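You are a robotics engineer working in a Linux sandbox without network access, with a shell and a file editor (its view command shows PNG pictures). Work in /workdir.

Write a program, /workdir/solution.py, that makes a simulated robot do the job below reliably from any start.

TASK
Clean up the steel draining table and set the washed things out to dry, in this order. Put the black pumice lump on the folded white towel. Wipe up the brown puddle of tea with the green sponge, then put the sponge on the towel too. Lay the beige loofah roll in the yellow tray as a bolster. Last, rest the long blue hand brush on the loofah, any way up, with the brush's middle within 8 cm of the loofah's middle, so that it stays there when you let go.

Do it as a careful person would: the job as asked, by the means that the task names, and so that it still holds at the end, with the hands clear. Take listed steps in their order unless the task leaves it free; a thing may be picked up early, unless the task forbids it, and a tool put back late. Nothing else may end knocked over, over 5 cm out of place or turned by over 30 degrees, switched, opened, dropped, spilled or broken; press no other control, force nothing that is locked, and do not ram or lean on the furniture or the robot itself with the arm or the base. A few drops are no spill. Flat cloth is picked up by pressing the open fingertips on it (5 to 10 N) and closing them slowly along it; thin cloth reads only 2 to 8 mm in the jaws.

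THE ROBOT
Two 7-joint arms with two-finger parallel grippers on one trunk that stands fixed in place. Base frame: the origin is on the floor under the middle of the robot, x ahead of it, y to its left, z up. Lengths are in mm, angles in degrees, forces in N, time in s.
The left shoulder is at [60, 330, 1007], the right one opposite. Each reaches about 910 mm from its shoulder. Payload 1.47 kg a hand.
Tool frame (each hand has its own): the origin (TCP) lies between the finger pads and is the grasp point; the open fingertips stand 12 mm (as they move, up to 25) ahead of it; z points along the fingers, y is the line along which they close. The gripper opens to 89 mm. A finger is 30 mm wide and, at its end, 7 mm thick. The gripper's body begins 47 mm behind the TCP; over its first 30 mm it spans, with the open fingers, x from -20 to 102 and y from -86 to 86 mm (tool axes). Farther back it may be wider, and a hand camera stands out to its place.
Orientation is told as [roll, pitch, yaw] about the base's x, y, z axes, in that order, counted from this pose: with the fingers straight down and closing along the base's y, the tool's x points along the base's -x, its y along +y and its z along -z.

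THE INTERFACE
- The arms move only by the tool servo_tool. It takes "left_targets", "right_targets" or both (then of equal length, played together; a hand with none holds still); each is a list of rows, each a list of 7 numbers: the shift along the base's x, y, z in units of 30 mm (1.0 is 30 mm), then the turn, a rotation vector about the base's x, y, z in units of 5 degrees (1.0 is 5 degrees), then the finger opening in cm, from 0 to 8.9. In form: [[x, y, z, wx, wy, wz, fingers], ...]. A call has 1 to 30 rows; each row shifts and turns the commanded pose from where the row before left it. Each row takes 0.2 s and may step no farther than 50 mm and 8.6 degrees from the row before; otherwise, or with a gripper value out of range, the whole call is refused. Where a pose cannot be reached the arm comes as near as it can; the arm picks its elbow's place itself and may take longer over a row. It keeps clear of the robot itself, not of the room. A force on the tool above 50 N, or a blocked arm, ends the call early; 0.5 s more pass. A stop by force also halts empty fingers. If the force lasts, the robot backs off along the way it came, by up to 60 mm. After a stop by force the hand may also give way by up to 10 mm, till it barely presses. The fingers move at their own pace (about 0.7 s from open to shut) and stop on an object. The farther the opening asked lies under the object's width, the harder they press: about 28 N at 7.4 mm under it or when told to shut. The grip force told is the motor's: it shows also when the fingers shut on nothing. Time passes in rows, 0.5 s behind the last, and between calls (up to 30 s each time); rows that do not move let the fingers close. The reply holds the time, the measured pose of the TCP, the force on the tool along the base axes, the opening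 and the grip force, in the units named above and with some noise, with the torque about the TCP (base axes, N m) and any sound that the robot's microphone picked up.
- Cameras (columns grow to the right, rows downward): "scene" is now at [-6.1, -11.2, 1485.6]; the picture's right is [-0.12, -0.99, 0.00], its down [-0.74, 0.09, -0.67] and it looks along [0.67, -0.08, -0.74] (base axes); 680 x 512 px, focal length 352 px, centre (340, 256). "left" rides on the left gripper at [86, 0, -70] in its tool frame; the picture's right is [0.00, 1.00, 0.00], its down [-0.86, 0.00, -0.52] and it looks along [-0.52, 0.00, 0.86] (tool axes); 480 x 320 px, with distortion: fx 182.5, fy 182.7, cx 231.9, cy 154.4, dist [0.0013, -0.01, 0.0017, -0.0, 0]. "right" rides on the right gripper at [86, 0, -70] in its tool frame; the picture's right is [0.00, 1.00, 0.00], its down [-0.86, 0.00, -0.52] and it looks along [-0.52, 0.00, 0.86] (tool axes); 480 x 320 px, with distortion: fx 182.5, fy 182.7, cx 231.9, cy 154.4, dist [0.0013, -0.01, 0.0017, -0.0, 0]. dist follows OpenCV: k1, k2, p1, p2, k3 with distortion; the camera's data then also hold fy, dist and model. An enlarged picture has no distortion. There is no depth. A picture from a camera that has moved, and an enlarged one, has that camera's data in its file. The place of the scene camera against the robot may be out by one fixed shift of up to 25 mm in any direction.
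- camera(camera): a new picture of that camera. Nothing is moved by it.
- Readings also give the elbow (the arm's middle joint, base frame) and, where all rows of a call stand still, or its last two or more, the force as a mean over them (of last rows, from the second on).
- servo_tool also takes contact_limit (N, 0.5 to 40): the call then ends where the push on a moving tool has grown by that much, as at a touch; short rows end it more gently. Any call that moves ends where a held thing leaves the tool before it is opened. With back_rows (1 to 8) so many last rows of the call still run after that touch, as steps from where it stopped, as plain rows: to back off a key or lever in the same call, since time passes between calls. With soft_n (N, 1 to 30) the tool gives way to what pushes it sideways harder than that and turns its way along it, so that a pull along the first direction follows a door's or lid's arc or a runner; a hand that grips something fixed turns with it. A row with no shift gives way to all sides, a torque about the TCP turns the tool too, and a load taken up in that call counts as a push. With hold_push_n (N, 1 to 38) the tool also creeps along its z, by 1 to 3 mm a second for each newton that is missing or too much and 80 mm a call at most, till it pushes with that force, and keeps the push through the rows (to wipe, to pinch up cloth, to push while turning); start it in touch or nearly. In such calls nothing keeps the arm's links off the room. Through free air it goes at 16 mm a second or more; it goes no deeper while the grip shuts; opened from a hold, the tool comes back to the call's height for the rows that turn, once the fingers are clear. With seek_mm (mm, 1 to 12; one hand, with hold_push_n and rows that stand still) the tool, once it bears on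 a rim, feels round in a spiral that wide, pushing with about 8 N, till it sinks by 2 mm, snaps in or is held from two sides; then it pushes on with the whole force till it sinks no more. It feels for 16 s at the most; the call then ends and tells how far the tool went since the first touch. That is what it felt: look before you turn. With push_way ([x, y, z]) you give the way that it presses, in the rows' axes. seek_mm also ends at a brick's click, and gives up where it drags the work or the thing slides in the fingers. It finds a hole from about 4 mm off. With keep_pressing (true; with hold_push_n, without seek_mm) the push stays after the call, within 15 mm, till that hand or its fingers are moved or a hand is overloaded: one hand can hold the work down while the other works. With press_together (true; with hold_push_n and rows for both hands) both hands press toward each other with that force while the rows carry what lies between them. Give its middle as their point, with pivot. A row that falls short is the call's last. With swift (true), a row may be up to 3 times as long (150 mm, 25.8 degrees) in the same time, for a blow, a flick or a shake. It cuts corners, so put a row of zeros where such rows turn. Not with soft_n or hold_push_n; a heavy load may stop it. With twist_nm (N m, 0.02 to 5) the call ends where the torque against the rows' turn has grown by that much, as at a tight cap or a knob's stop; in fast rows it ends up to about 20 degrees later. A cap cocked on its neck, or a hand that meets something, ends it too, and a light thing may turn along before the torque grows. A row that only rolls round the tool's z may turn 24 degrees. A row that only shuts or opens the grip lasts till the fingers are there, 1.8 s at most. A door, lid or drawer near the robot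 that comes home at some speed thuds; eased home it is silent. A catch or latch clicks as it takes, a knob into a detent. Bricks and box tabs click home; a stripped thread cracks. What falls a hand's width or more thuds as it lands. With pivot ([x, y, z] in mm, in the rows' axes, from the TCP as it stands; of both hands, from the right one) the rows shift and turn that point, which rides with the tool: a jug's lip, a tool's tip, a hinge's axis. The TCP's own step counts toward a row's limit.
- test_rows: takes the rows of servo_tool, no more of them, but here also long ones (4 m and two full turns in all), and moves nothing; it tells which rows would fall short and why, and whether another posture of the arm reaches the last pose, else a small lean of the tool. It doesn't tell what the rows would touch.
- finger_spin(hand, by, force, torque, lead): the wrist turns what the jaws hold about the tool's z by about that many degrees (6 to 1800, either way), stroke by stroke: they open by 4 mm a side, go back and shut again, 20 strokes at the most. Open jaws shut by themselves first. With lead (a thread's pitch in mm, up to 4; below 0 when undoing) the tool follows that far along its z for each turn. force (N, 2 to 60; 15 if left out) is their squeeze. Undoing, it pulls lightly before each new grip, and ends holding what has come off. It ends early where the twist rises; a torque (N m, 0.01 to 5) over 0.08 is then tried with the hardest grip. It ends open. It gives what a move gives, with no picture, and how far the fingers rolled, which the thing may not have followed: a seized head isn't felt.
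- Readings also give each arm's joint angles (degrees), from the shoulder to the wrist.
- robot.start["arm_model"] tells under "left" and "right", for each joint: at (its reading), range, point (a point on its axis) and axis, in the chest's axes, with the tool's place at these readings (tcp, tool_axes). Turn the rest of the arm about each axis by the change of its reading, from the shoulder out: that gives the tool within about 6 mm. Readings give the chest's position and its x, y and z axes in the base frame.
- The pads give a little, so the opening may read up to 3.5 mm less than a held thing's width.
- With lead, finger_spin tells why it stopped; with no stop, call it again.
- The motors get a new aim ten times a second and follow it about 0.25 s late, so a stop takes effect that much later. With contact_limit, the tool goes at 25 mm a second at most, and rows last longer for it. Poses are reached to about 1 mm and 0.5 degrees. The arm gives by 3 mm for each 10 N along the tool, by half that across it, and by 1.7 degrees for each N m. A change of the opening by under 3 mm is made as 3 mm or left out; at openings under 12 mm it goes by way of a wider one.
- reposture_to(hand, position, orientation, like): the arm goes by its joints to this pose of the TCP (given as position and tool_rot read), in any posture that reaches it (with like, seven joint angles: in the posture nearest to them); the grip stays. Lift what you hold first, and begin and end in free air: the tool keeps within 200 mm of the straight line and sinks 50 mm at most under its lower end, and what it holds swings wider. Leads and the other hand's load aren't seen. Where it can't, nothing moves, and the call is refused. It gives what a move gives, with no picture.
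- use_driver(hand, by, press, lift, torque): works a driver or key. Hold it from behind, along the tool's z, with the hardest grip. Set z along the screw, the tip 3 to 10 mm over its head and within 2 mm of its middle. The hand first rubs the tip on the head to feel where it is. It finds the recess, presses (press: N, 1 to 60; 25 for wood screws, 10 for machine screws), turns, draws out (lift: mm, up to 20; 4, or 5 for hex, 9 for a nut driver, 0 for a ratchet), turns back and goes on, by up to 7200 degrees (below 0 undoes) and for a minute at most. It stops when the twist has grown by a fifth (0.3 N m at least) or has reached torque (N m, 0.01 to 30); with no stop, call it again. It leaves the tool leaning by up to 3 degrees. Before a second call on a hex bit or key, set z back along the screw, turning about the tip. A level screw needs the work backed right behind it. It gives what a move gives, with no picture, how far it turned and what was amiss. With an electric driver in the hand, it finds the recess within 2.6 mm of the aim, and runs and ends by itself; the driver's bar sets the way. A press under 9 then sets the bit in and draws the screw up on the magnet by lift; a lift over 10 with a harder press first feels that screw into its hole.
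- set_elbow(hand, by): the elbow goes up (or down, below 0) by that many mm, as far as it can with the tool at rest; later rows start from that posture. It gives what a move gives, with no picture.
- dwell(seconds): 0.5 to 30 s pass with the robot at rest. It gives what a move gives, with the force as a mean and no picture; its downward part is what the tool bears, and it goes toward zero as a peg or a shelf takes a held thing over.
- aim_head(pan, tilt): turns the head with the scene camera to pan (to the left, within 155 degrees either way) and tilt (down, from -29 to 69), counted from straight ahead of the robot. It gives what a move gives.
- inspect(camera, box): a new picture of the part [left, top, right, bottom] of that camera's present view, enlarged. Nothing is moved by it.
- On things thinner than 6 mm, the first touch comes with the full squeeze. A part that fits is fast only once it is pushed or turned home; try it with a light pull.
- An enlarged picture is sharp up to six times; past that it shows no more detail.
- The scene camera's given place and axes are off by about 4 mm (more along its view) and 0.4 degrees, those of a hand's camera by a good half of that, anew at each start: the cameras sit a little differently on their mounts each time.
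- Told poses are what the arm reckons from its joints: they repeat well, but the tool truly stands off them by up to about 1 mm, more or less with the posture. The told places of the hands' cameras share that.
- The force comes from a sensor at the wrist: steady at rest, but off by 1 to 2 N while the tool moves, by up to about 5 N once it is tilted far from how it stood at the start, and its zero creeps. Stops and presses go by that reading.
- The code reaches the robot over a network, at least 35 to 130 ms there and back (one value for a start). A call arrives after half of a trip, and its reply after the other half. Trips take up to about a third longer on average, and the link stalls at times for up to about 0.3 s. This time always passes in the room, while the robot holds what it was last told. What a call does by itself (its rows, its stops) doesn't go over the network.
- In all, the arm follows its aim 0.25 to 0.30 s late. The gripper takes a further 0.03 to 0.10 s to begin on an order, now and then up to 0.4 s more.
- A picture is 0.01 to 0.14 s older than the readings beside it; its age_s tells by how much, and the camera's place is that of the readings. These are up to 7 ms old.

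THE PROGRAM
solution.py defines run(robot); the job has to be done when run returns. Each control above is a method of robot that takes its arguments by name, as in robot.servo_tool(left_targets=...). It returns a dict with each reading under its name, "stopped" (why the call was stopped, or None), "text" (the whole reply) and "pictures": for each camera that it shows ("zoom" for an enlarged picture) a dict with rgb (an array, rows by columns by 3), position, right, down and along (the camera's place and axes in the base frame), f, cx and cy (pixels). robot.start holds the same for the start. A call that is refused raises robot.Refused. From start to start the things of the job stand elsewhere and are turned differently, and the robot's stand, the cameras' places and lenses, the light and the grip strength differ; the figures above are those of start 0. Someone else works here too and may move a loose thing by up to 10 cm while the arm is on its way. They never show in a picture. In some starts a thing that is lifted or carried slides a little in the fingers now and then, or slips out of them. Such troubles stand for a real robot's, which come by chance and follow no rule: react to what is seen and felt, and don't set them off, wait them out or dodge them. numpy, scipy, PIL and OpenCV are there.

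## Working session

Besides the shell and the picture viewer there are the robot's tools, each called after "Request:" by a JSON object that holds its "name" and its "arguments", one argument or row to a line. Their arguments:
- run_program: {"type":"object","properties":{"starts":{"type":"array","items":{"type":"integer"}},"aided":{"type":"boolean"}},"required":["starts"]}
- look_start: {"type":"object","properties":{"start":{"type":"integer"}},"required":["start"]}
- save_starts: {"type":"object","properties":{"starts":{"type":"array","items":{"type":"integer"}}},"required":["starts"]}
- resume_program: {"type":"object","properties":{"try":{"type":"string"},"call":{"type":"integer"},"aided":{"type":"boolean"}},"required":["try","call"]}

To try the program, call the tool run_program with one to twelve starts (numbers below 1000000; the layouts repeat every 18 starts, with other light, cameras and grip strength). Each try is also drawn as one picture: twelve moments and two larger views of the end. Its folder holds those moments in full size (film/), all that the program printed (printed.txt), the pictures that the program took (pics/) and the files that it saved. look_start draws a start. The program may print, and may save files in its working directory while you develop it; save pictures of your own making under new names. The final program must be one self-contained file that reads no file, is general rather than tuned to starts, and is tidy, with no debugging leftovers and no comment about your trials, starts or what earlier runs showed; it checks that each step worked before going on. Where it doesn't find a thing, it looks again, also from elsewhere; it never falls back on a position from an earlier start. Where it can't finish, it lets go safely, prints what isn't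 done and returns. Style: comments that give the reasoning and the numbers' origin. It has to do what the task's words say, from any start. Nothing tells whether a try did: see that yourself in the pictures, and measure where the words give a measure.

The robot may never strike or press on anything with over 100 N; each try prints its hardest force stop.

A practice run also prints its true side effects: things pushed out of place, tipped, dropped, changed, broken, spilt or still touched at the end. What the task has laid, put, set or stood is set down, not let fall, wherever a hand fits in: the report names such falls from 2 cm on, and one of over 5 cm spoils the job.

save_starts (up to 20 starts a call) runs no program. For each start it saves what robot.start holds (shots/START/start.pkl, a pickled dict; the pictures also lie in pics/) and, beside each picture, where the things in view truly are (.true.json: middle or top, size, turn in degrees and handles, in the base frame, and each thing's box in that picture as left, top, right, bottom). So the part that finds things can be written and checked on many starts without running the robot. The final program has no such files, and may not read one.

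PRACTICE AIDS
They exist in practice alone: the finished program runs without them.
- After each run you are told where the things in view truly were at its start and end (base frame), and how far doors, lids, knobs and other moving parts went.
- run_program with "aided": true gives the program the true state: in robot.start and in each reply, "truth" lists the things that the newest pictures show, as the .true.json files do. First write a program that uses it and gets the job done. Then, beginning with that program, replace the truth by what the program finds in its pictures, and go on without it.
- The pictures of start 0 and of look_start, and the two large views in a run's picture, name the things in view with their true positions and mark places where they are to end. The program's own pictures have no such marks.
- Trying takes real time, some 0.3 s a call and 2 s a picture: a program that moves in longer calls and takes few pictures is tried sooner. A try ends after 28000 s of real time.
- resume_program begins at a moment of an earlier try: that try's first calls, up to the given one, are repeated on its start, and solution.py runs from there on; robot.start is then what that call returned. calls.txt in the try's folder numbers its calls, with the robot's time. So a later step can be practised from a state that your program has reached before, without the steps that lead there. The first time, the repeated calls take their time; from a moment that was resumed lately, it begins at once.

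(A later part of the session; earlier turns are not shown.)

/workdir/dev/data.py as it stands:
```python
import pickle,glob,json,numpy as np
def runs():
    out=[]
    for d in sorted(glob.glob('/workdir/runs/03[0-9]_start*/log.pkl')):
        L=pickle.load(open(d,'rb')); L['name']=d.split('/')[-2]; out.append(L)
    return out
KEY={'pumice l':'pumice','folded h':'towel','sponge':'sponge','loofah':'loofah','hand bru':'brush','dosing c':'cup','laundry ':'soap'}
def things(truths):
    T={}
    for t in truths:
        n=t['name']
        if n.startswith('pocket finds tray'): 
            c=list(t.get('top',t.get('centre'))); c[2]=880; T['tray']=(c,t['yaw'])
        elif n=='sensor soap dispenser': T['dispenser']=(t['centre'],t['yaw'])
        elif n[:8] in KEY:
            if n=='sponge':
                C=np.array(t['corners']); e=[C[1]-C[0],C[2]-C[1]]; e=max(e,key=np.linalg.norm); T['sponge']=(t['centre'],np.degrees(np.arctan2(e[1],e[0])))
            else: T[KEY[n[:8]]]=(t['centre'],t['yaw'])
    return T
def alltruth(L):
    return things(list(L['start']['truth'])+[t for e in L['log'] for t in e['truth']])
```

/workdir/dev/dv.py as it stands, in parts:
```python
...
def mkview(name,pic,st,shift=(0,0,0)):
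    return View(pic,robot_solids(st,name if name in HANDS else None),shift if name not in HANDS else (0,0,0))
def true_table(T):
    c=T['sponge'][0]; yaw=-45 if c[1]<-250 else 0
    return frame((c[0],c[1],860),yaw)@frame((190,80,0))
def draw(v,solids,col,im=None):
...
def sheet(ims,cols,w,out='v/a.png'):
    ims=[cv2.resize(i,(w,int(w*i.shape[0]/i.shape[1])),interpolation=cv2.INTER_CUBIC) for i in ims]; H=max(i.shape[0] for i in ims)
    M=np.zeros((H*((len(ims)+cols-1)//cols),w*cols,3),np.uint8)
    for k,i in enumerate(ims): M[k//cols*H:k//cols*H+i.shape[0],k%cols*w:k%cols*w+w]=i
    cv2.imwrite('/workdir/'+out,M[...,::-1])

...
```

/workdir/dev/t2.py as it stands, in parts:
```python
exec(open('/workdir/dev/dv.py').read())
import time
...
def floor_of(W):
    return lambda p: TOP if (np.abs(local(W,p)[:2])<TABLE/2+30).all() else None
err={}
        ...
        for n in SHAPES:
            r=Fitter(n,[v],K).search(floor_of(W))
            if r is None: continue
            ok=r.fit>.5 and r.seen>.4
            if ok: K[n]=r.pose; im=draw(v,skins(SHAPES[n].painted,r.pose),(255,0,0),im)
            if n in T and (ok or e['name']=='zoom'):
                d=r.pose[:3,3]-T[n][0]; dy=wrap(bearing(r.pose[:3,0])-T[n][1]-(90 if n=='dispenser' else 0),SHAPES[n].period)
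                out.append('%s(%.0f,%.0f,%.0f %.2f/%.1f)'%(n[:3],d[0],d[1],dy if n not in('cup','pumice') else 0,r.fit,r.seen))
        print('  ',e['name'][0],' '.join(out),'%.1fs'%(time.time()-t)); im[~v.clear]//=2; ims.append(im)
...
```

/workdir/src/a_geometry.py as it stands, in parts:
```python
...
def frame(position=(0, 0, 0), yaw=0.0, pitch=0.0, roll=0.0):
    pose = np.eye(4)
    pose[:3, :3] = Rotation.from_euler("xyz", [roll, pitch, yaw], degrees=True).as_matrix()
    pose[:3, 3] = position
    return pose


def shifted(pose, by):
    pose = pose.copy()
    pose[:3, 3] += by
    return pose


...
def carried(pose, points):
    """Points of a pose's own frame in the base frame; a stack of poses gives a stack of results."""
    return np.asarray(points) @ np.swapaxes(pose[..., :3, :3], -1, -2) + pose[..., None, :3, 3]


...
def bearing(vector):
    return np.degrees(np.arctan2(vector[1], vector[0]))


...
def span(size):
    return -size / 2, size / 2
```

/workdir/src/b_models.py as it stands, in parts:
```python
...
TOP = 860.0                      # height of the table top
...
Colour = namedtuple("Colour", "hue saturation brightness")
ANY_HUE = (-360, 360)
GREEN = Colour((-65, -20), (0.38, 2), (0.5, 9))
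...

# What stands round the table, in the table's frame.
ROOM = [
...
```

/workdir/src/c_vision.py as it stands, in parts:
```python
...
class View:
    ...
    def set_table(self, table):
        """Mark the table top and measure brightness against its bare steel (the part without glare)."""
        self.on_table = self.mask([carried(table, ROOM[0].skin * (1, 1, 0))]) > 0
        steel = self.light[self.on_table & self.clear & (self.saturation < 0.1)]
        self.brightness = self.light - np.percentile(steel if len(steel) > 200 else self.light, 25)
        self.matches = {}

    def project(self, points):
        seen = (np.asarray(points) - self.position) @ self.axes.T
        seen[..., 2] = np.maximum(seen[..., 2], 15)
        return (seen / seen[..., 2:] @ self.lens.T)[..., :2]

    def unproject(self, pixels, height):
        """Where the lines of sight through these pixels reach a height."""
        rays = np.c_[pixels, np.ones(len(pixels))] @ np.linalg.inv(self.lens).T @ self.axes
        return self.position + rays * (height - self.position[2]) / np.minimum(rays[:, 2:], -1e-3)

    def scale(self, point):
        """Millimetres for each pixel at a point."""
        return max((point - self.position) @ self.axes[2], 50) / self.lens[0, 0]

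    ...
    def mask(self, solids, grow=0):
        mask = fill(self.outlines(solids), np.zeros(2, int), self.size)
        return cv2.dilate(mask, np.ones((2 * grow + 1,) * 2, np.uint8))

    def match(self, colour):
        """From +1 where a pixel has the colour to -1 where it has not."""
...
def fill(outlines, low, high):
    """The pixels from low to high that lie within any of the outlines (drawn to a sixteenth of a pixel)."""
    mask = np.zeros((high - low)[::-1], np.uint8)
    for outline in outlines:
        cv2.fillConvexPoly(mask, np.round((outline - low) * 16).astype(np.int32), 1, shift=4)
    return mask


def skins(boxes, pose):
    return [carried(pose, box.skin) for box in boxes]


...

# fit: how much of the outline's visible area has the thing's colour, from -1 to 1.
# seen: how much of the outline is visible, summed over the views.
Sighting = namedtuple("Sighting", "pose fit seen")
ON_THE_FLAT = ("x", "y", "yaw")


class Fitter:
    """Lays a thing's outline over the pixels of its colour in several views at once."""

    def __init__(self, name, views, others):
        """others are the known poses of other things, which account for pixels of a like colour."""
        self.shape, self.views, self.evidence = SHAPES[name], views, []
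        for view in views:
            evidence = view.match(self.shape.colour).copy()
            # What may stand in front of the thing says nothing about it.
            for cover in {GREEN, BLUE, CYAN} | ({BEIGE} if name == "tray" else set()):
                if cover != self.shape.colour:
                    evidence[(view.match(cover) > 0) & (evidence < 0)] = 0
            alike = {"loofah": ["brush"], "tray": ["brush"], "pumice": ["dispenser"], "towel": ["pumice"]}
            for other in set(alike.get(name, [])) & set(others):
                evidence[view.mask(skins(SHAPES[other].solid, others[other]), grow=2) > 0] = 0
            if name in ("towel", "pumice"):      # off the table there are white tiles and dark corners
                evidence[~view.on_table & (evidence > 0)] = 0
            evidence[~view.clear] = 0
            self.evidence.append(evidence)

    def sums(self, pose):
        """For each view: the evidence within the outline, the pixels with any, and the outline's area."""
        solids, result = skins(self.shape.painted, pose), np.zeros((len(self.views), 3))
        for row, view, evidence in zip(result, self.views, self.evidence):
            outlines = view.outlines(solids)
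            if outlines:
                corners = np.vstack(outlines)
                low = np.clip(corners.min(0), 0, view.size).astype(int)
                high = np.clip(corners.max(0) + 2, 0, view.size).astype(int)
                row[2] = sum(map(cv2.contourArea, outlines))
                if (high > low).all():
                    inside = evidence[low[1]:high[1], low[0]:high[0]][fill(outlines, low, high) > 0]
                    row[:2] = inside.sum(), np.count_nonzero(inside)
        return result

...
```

View /workdir/v/a.png

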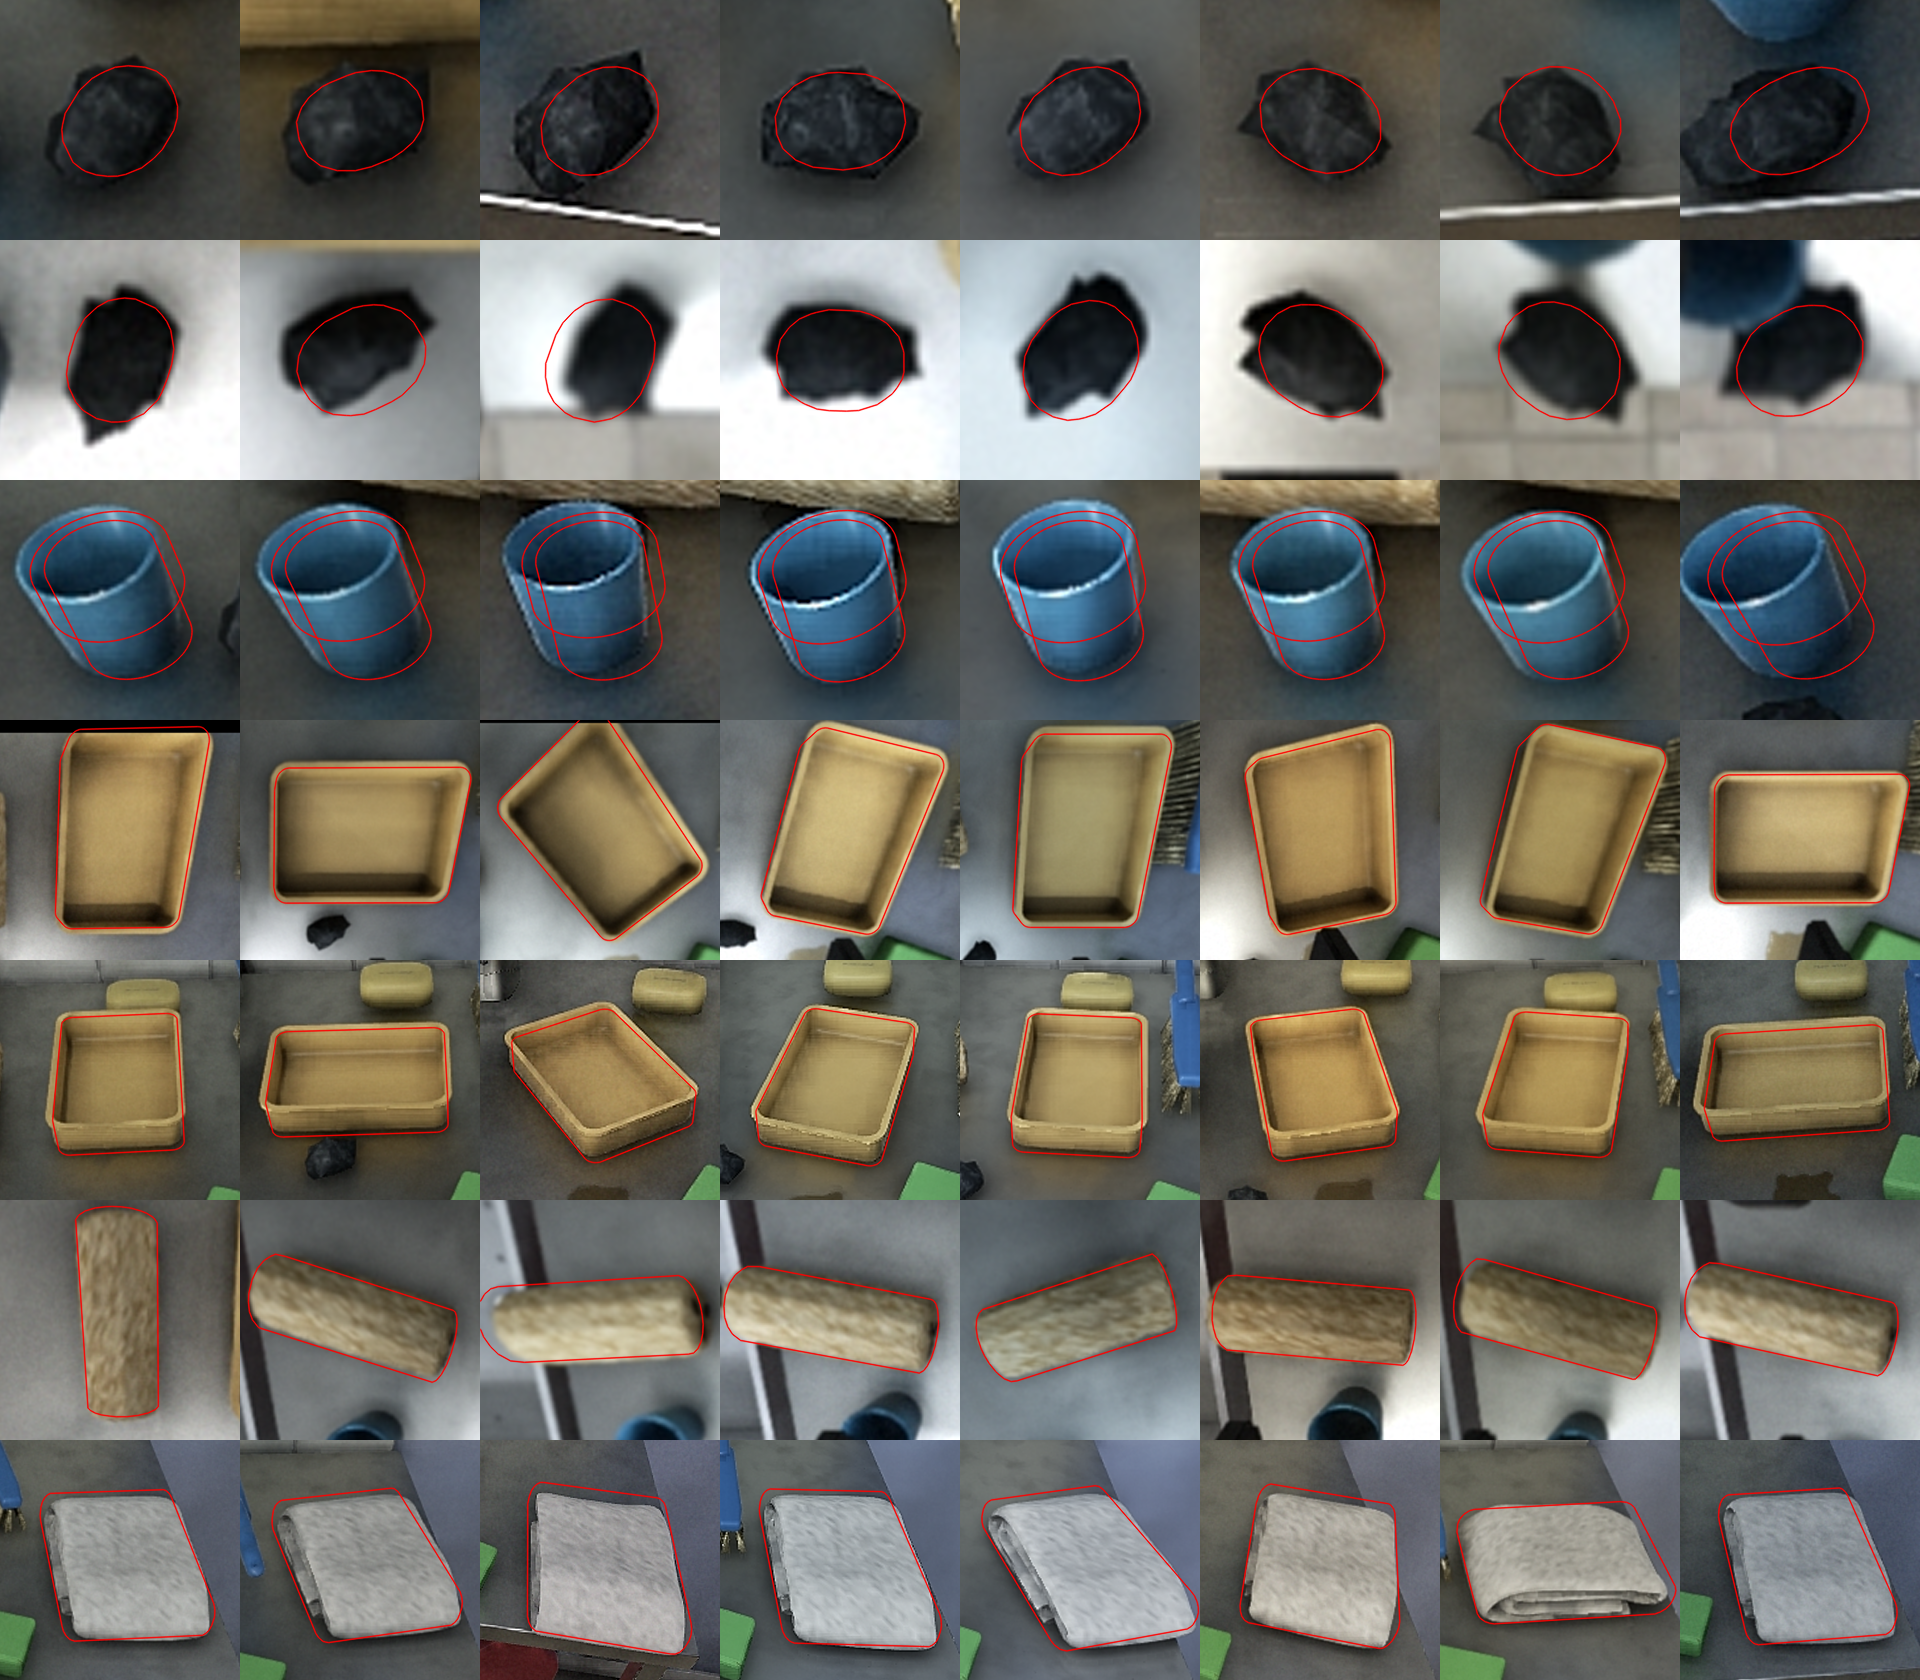

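```bash
cd /workdir && python - <<'E'
s=open('src/b_models.py').read()
a=s.index("GREEN = "); b=s.index("# What stands round")
s=s[:a]+'''GREEN = Colour((-70, -20), (0.36, 2), (0.15, 9))
BLUE = Colour((-155, -124), (0.33, 2), (0.15, 9))
CYAN = Colour((-126, -95), (0.33, 2), (0.05, 9))
YELLOW = Colour((17, 40), (0.32, 2), (0.25, 9))
LEMON = Colour((0, 17), (0.3, 2), (0.5, 9))
BEIGE = Colour((14, 40), (0.15, 0.36), (0.7, 9))
STRAW = Colour((5, 32), (0.12, 0.38), (0.3, 9))
BROWN = Colour((10, 40), (0.17, 0.7), (0.3, 9))
BLACK = Colour(ANY_HUE, (-1, 0.3), (0.001, 0.7))
WHITE = Colour(ANY_HUE, (-1, 0.12), (1.4, 9))

# painted: the convex parts that show the colour, as points. solid: the boxes to keep clear of.
# stances: the ways it can lie, as (roll about its long axis, height of its middle).
# period: the turn about the vertical after which it looks the same.
Shape = namedtuple("Shape", "colour painted solid stances period")


def hull(*boxes):
    return np.vstack([box.skin for box in boxes])


def plain(colour, box, other_stances=()):
    return Shape(colour, [box.skin], [box], [(0, box.half[2]), *other_stances], 180)


# The brush has its head towards +x and its bristles towards -z.
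BRUSH_BLOCK = Box((-20, 142), span(36), (8, 24), (8, 8, 4))
BRUSH_HANDLE = Box((-142, 8), span(22), (17, 37), 8)
BRISTLES = Box((-16, 140), span(44), (-39, 8), 6)
TRAY_WALLS = [Box((s * 96, s * 103), span(146), span(40)) for s in (1, -1)] + \\
             [Box(span(206), (s * 66, s * 73), span(40)) for s in (1, -1)]
SPOUT = Box((-80, 40), span(38), (58, 78), 6)

# In the order in which they are looked for: a thing found explains pixels that would mislead later.
SHAPES = {
    "sponge": plain(GREEN, Box(span(100), span(66), span(32), 3), other_stances=[(90, 33)]),
    "cup": Shape(CYAN, [hull(Box(span(59), span(59), (25, 28), (30, 30, 0)),
                             Box(span(46), span(46), span(55), (23, 23, 0)))],
                 [Box(span(60), span(60), span(55), 10)], [(0, 27.5)], 15),
    "brush": Shape(BLUE, [BRUSH_BLOCK.skin, BRUSH_HANDLE.skin], [BRUSH_BLOCK, BRUSH_HANDLE, BRISTLES],
                   [(0, 39), (180, 27), (90, 18), (-90, 18)], 360),
    "tray": Shape(YELLOW, [hull(Box(span(207), span(147), (16, 20), (18, 18, 0)),
                                Box(span(192), span(132), span(40), (14, 14, 0)))],
                  TRAY_WALLS + [Box(span(200), span(140), (-20, -16))], [(0, 20)], 180),
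    "soap": plain(LEMON, Box(span(92), span(57), span(36), 14)),
    "dispenser": Shape(BLACK, [SPOUT.skin], [SPOUT, Box((-25, 82), span(78), span(156), 15),
                                             Box((12, 38), span(26), (78, 100), 8)], [(0, 78)], 180),
    "towel": Shape(WHITE, [Box(span(230), span(166), (-27, 26), (28, 12, 26)).skin],
                   [Box(span(238), span(176), (-27, 32), 15)], [(0, 27)], 180),
    "loofah": Shape(BEIGE, [Box(span(150), span(59), span(59), (8, 30, 30)).skin],
                    [Box(span(151), span(61), span(61), 22)], [(0, 30.5)], 180),
    "pumice": plain(BLACK, Box(span(54), span(40), span(30), (22, 17, 12))),
}
# Seen from close above, the steel glares as white as the towel, and the robot's own dark chest looks
# like the spout. These two are taken from the head's pictures alone.
HEAD_ONLY = ("towel", "dispenser")

'''+s[b:]
open('src/b_models.py','w').write(s)
s=open('src/c_vision.py').read()
a=s.index("# fit: how much")
s=s[:a]+'''# fit: how much of the outline's visible area has the thing's colour, from -1 to 1.
# seen: how much of the outline is visible, summed over the views.
Sighting = namedtuple("Sighting", "pose fit seen")
FREEDOMS = ("x", "y", "z", "roll", "pitch", "yaw")
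ON_THE_FLAT = ("x", "y", "yaw")


def within(view, evidence, solids):
    """The evidence within the solids' outline, the number of pixels with any, and the outline's area."""
    outlines = view.outlines(solids)
    if not outlines:
        return 0, 0, 1
    corners = np.vstack(outlines)
    low = np.clip(corners.min(0), 0, view.size).astype(int)
    high = np.clip(corners.max(0) + 2, 0, view.size).astype(int)
    if (high <= low).any():
        return 0, 0, 1
    inside = evidence[low[1]:high[1], low[0]:high[0]][fill(outlines, low, high) > 0]
    return inside.sum(), np.count_nonzero(inside), max(sum(map(cv2.contourArea, outlines)), 1)


class Fitter:
    """Lays a thing's outline over the pixels of its colour in several views at once."""

    # Things that account for pixels which have another thing's colour, or which hide it.
    MISLEADING = {"loofah": ["brush"], "tray": ["brush"], "pumice": ["dispenser"], "towel": ["pumice"]}

    def __init__(self, name, views, others):
        self.name, self.shape, self.views, self.evidence = name, SHAPES[name], views, []
        for view in views:
            evidence = view.match(self.shape.colour).copy()
            # What may stand in front of the thing says nothing about it.
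            for cover in {GREEN, BLUE, CYAN} | ({BEIGE} if name == "tray" else set()):
                if cover != self.shape.colour:
                    evidence[(view.match(cover) > 0) & (evidence < 0)] = 0
            for other in set(self.MISLEADING.get(name, [])) & set(others):
                evidence[view.mask(skins(SHAPES[other].solid, others[other]), grow=2) > 0] = 0
            if name in ("towel", "pumice"):      # off the table there are white tiles and dark corners
                evidence[~view.on_table & (evidence > 0)] = 0
            self.evidence.append(evidence * view.clear)

    def sums(self, pose):
        solids = [carried(pose, points) for points in self.shape.painted]
        return np.array([within(view, evidence, solids) for view, evidence in zip(self.views, self.evidence)])

    def weights(self, pose):
        """Square millimetres for each pixel at table height, so that near and far views count alike."""
        return np.array([view.scale(view.unproject(view.project(pose[None, :3, 3]), TOP)[0]) ** 2
                         for view in self.views])

    def score(self, pose):
        """For choosing between poses. The brush's blue alone looks much the same whichever way up it is."""
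        evidence = self.sums(pose)[:, 0]
        if self.name == "brush":
            evidence = evidence + [0.3 * within(view, np.maximum(view.match(STRAW), 0) * view.clear,
                                                skins([BRISTLES], pose))[0] for view in self.views]
        return evidence @ self.weights(pose)

    def judge(self, pose):
        sums = self.sums(pose)
        evidence, visible, _ = self.weights(pose) @ sums
        return Sighting(pose, evidence / max(visible, 1), np.minimum(sums[:, 1] / sums[:, 2], 1).sum())

    def refine(self, pose, free=ON_THE_FLAT, axes=np.eye(3), step=8.0):
        """Pattern search in some of the six freedoms, along and about the given axes."""
        weights = self.weights(pose)
        reach = np.abs(self.shape.painted[0]).max()
        best = self.sums(pose)[:, 0] @ weights
        while step > 0.3:
            before = best
            for index, sign in product(map(FREEDOMS.index, free), (1, -1)):
                move, trial = axes[:, index % 3] * sign * step, pose.copy()
                if index < 3:
                    trial[:3, 3] += move
                else:       # a turn that moves the thing's ends by the step
                    trial[:3, :3] = cv2.Rodrigues(move / reach)[0] @ pose[:3, :3]
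                score = self.sums(trial)[:, 0] @ weights
                if score > best + 2 * step:      # a slight price on moving keeps hidden ends where they were
                    pose, best = trial, score
            if best == before:
                step /= 2
        return self.judge(pose)

    def search(self, floor):
        """Try every stance and turn at the strongest patches of the colour. floor(point) is the height
        of what a thing would lie on there, or None off the table."""
        patch = self.shape.painted[0].mean(0)
        size = np.median(np.ptp(self.shape.painted[0], axis=0))
        starts = {stance: [] for stance in self.shape.stances}
        for view, evidence in zip(self.views, self.evidence):
            sigma = max(0.3 * size / view.scale(view.unproject([view.size / 2], TOP)[0]), 2)
            density = cv2.GaussianBlur(np.maximum(evidence, 0), (0, 0), sigma)
            peaks = np.argwhere((density == cv2.dilate(density, np.ones((9, 9), np.uint8))) & (density > 0.12))
            peaks = peaks[np.argsort(-density[tuple(peaks.T)]), ::-1][:60]
            levels = map(floor, view.unproject(peaks, TOP + self.shape.stances[0][1] + patch[2] + 25))
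            spots = [(pixel, level) for pixel, level in zip(peaks, levels) if level is not None]
            for (pixel, level), (roll, height) in product(spots[:5], starts):
                trials = []
                for yaw in range(0, self.shape.period, 15):
                    pose = frame((0, 0, level + height), yaw, 0, roll)
                    middle = carried(pose, [patch])[0]
                    pose = shifted(pose, view.unproject([pixel], middle[2])[0] - middle)
                    trials.append((self.sums(pose)[:, 0] @ self.weights(pose), pose))
                starts[roll, height] += sorted(trials, key=lambda trial: -trial[0])[:3]
        found = [self.refine(pose, step=16) for trials in starts.values()
                 for _, pose in sorted(trials, key=lambda trial: -trial[0])[:6]]
        found = [sighting for sighting in found if floor(sighting.pose[:3, 3]) is not None]
        return max(found, key=lambda sighting: self.score(sighting.pose), default=None)


'''
open('src/c_vision.py','w').write(s)
s=open('dev/t2.py').read()
s=s.replace("            r=Fitter(n,[v],K)","            if n in HEAD_ONLY and e['name']!='zoom':\n                if n in T: K[n]=frame(T[n][0],bearing(W[:3,0]))\n                continue\n            r=Fitter(n,[v],K)").replace("skins(SHAPES[n].painted,r.pose)","[carried(r.pose,p) for p in SHAPES[n].painted]").replace("TABLE/2+30","TABLE/2+(30 if 0 else 20)").replace("floor_of(W))","floor_of(F if e['name']=='zoom' else W))").replace("n not in('cup','pumice')","n not in('cup',)")
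s=s.replace("% (n[:3]","%(n[:3]").replace("%(n[:3],","%(n[:3]+('' if r.pose[2,2]>.9 else '!'),")
open('dev/t2.py','w').write(s)
s=open('dev/dv.py').read().replace("frame((190,80,0))","frame((190,90,0))"); open('dev/dv.py','w').write(s)
E
python dev/t2.py
```

```text
031_start23 [10. 12.] 0.0
   z spo(8,9,-2 1.00/1.0) cup(8,12,0 0.87/1.0) bru(12,6,-1 0.69/1.0) tra(4,8,-0 0.95/1.0) soa(24,9,8 0.31/1.0) dis(15,12,1 0.81/1.0) tow(1,5,-1 0.92/1.0) loo(13,11,0 0.85/1.0) pum(-9,4,-16 0.88/1.0) 0.5s
   l spo(-3,1,0 0.96/0.9) cup(-15,13,0 0.67/0.5) bru!(-6,-22,-1 0.94/0.5) tra(-2,1,-0 0.91/1.0) loo(-1,-0,0 0.89/1.0) pum(0,1,-8 0.53/1.0) 0.4s
   r spo!(15,-4,1 0.95/0.6) bru!(1,10,0 0.95/0.6) tra(2,3,-1 0.87/0.9) pum(5,-12,-7 0.94/1.0) 0.3s
031_start24 [16. -0.] -0.5
   z spo(11,-1,-2 1.00/1.0) cup(14,6,0 0.90/1.0) bru!(83,12,-176 0.86/1.0) tra(10,1,0 0.99/1.0) soa(17,-2,-2 0.92/1.0) dis(19,3,1 0.77/1.0) tow(6,-8,-3 0.92/1.0) loo(17,6,3 0.86/1.0) pum(3,-9,54 0.74/1.0) 0.5s
   l spo(5,7,0 0.93/0.9) bru!(-9,-14,1 0.94/0.7) tra(3,3,-0 0.97/1.0) loo(3,0,0 0.77/1.0) 0.5s
   r spo!(15,-6,0 0.93/0.6) bru!(2,15,-3 0.95/0.7) tra(1,3,-0 0.93/0.9) pum(226,20,45 0.84/1.0) 0.3s
031_start25 [20. -2.] 0.0
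   z spo(17,-8,-4 1.00/1.0) cup(21,2,0 0.87/1.0) bru(24,-8,-0 0.77/1.0) tra(22,-1,-1 0.93/1.0) soa(29,-4,0 0.91/1.0) dis(32,3,1 0.87/1.0) tow(9,-8,0 0.89/1.0) loo(27,7,2 0.90/1.0) pum(12,-4,-3 0.74/1.0) 0.4s
   l spo(2,-5,-1 0.88/1.0) tra(0,-4,0 0.97/0.9) loo(-2,-9,1 0.72/1.0) 0.4s
   r spo(-1,-2,-1 0.85/0.8) bru!(3,22,-0 0.96/0.4) tra(-4,2,6 0.92/0.5) pum(313,-305,21 0.89/1.0) 0.3s
031_start26 [4. 6.] 0.5
   z spo(4,1,-1 1.00/1.0) cup(5,5,0 0.85/1.0) bru(7,2,-0 0.72/1.0) tra(1,4,-0 0.95/1.0) soa(9,3,3 0.86/1.0) dis(7,5,1 0.82/1.0) tow(1,-1,-2 0.92/1.0) loo(8,6,3 0.82/1.0) pum(-2,2,-5 0.89/1.0) 0.5s
   l spo(1,2,0 0.97/0.9) cup(-10,12,0 0.63/0.5) bru!(0,-21,-0 0.95/0.6) tra(3,0,-1 0.95/1.0) loo(1,2,1 0.79/1.0) 0.5s
   r spo!(13,-1,2 0.92/0.6) bru!(-0,16,2 0.96/0.7) tra(-2,4,-0 0.91/1.0) pum(2,-3,-5 0.76/1.0) 0.5s
031_start27 [ 10. -12.] -1.0
   z spo(11,-13,-3 1.00/1.0) cup(13,-8,0 0.84/1.0) bru(11,-15,-1 0.69/1.0) tra(8,-13,-0 0.92/1.0) soa(21,-15,4 0.69/1.0) dis(18,-12,1 0.82/1.0) tow(3,-18,-3 0.83/0.9) loo(19,-10,-2 0.80/1.0) pum(5,-14,5 0.75/1.0) 0.5s
   l spo(5,2,-0 0.90/1.0) bru!(6,-12,1 0.97/0.5) tra(4,1,-1 0.94/0.9) loo(3,-0,0 0.85/1.0) 0.5s
   r spo!(14,-3,3 0.92/0.6) bru!(-1,17,0 0.98/0.6) tra(1,-1,-0 0.84/0.9) pum(7,-8,-8 0.86/1.0) 0.5s
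031_start29 [4. 8.] 0.5
   z spo(4,0,-2 1.00/1.0) cup(3,3,0 0.86/1.0) bru(6,2,-1 0.64/1.0) tra(-4,1,-1 0.94/1.0) soa(6,2,-0 0.84/1.0) dis(5,1,1 0.76/1.0) tow(-3,-0,-2 0.90/0.9) loo(8,4,3 0.82/1.0) pum(-1,1,-13 0.72/1.0) 0.5s
   l spo(1,1,1 0.96/1.0) bru!(4,-20,-1 0.96/0.5) tra(2,2,1 0.93/1.0) loo(0,3,1 0.72/1.0) 0.5s
   r spo!(12,-1,0 0.85/1.0) bru!(1,12,0 0.97/0.6) tra(2,6,-0 0.89/1.0) pum(333,-12,-42 0.61/1.0) 0.4s
031_start30 [4. 2.] 0.5
   z spo(5,-5,-1 1.00/1.0) cup(5,-0,0 0.89/1.0) bru(7,-2,-0 0.66/1.0) tra(-6,-1,1 0.87/1.0) soa(16,-2,0 0.69/1.0) dis(5,0,1 0.79/1.0) tow(12,-3,-4 0.73/1.0) loo(8,3,2 0.86/1.0) pum(-3,-4,-10 0.83/1.0) 0.5s
   l spo(-0,1,0 0.91/1.0) bru!(8,-20,-1 0.93/0.5) tra(-2,-2,-1 0.84/1.0) loo(-1,-3,1 0.70/1.0) 0.5s
   r spo!(14,-5,-1 0.78/1.0) bru!(-0,8,1 0.96/0.7) tra(-1,-2,-0 0.79/1.0) pum(5,-14,27 0.94/1.0) 0.4s
031_start31 [22.  6.] 0.0
   z spo(14,6,-3 1.00/1.0) cup(19,19,0 0.91/1.0) bru(25,5,-0 0.81/1.0) tra(16,11,3 0.95/1.0) soa(31,9,0 0.91/1.0) dis(33,20,1 0.84/1.0) tow(13,1,-0 0.96/1.0) loo(27,21,2 0.87/1.0) pum(236,-52,16 0.92/1.0) 0.5s
   l spo(1,7,1 0.92/0.9) cup(-8,8,0 0.51/0.6) bru!(1,-8,1 0.98/0.6) tra(1,2,-1 0.94/0.9) soa(-3,4,3 0.88/0.4) loo(0,-0,0 0.78/1.0) pum(12,4,-21 0.59/0.8) 0.5s
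   r spo!(16,-3,1 0.94/0.6) bru(5,-1,-1 0.81/0.6) tra(2,3,-0 0.93/0.9) soa(-0,0,-6 0.79/0.4) pum(327,-372,55 0.87/0.7) 0.5s
031_start46 [ 9. 10.] -45.00000000000001
   z spo(8,-3,0 1.00/1.0) cup(12,1,0 0.84/1.0) bru!(27,-44,0 0.88/1.0) tra(3,6,2 0.92/1.0) soa(16,-5,4 0.89/1.0) tow(13,-2,1 0.79/0.9) loo(19,-1,3 0.71/1.0) pum(3,-2,15 0.77/1.0) 0.4s
   l spo(-1,1,-1 0.99/1.0) cup(1,1,0 0.65/1.0) tra(1,1,0 0.97/0.6) pum(0,-2,7 0.60/1.0) 0.2s
   r tra(3,-1,-1 0.95/0.8) 0.3s
```

```bash
cd /workdir && cat > dev/t4.py <<'E'
exec(open('/workdir/dev/dv.py').read())
ims=[]
R={L['name'][-2:]:L for L in data.runs()}
for s,k in (('31',1),('24',1),('25',1),('24',2),('25',2),('29',3)):
    L=R[s]; T=data.alltruth(L); W=true_table(T); e=L['log'][k]
    v=mkview(e['name'],e['pic'],e['state']); v.set_table(W)
    ims.append(v.rgb); ims.append(cv2.applyColorMap(np.clip(np.exp(v.brightness)*170,0,255).astype(np.uint8),cv2.COLORMAP_TURBO)[...,::-1]); ims.append(np.dstack([((v.match(BLACK)+1)*127).astype(np.uint8)]*3))
sheet(ims,3,560)
E
python dev/t4.py
```

```text
(no output)
```

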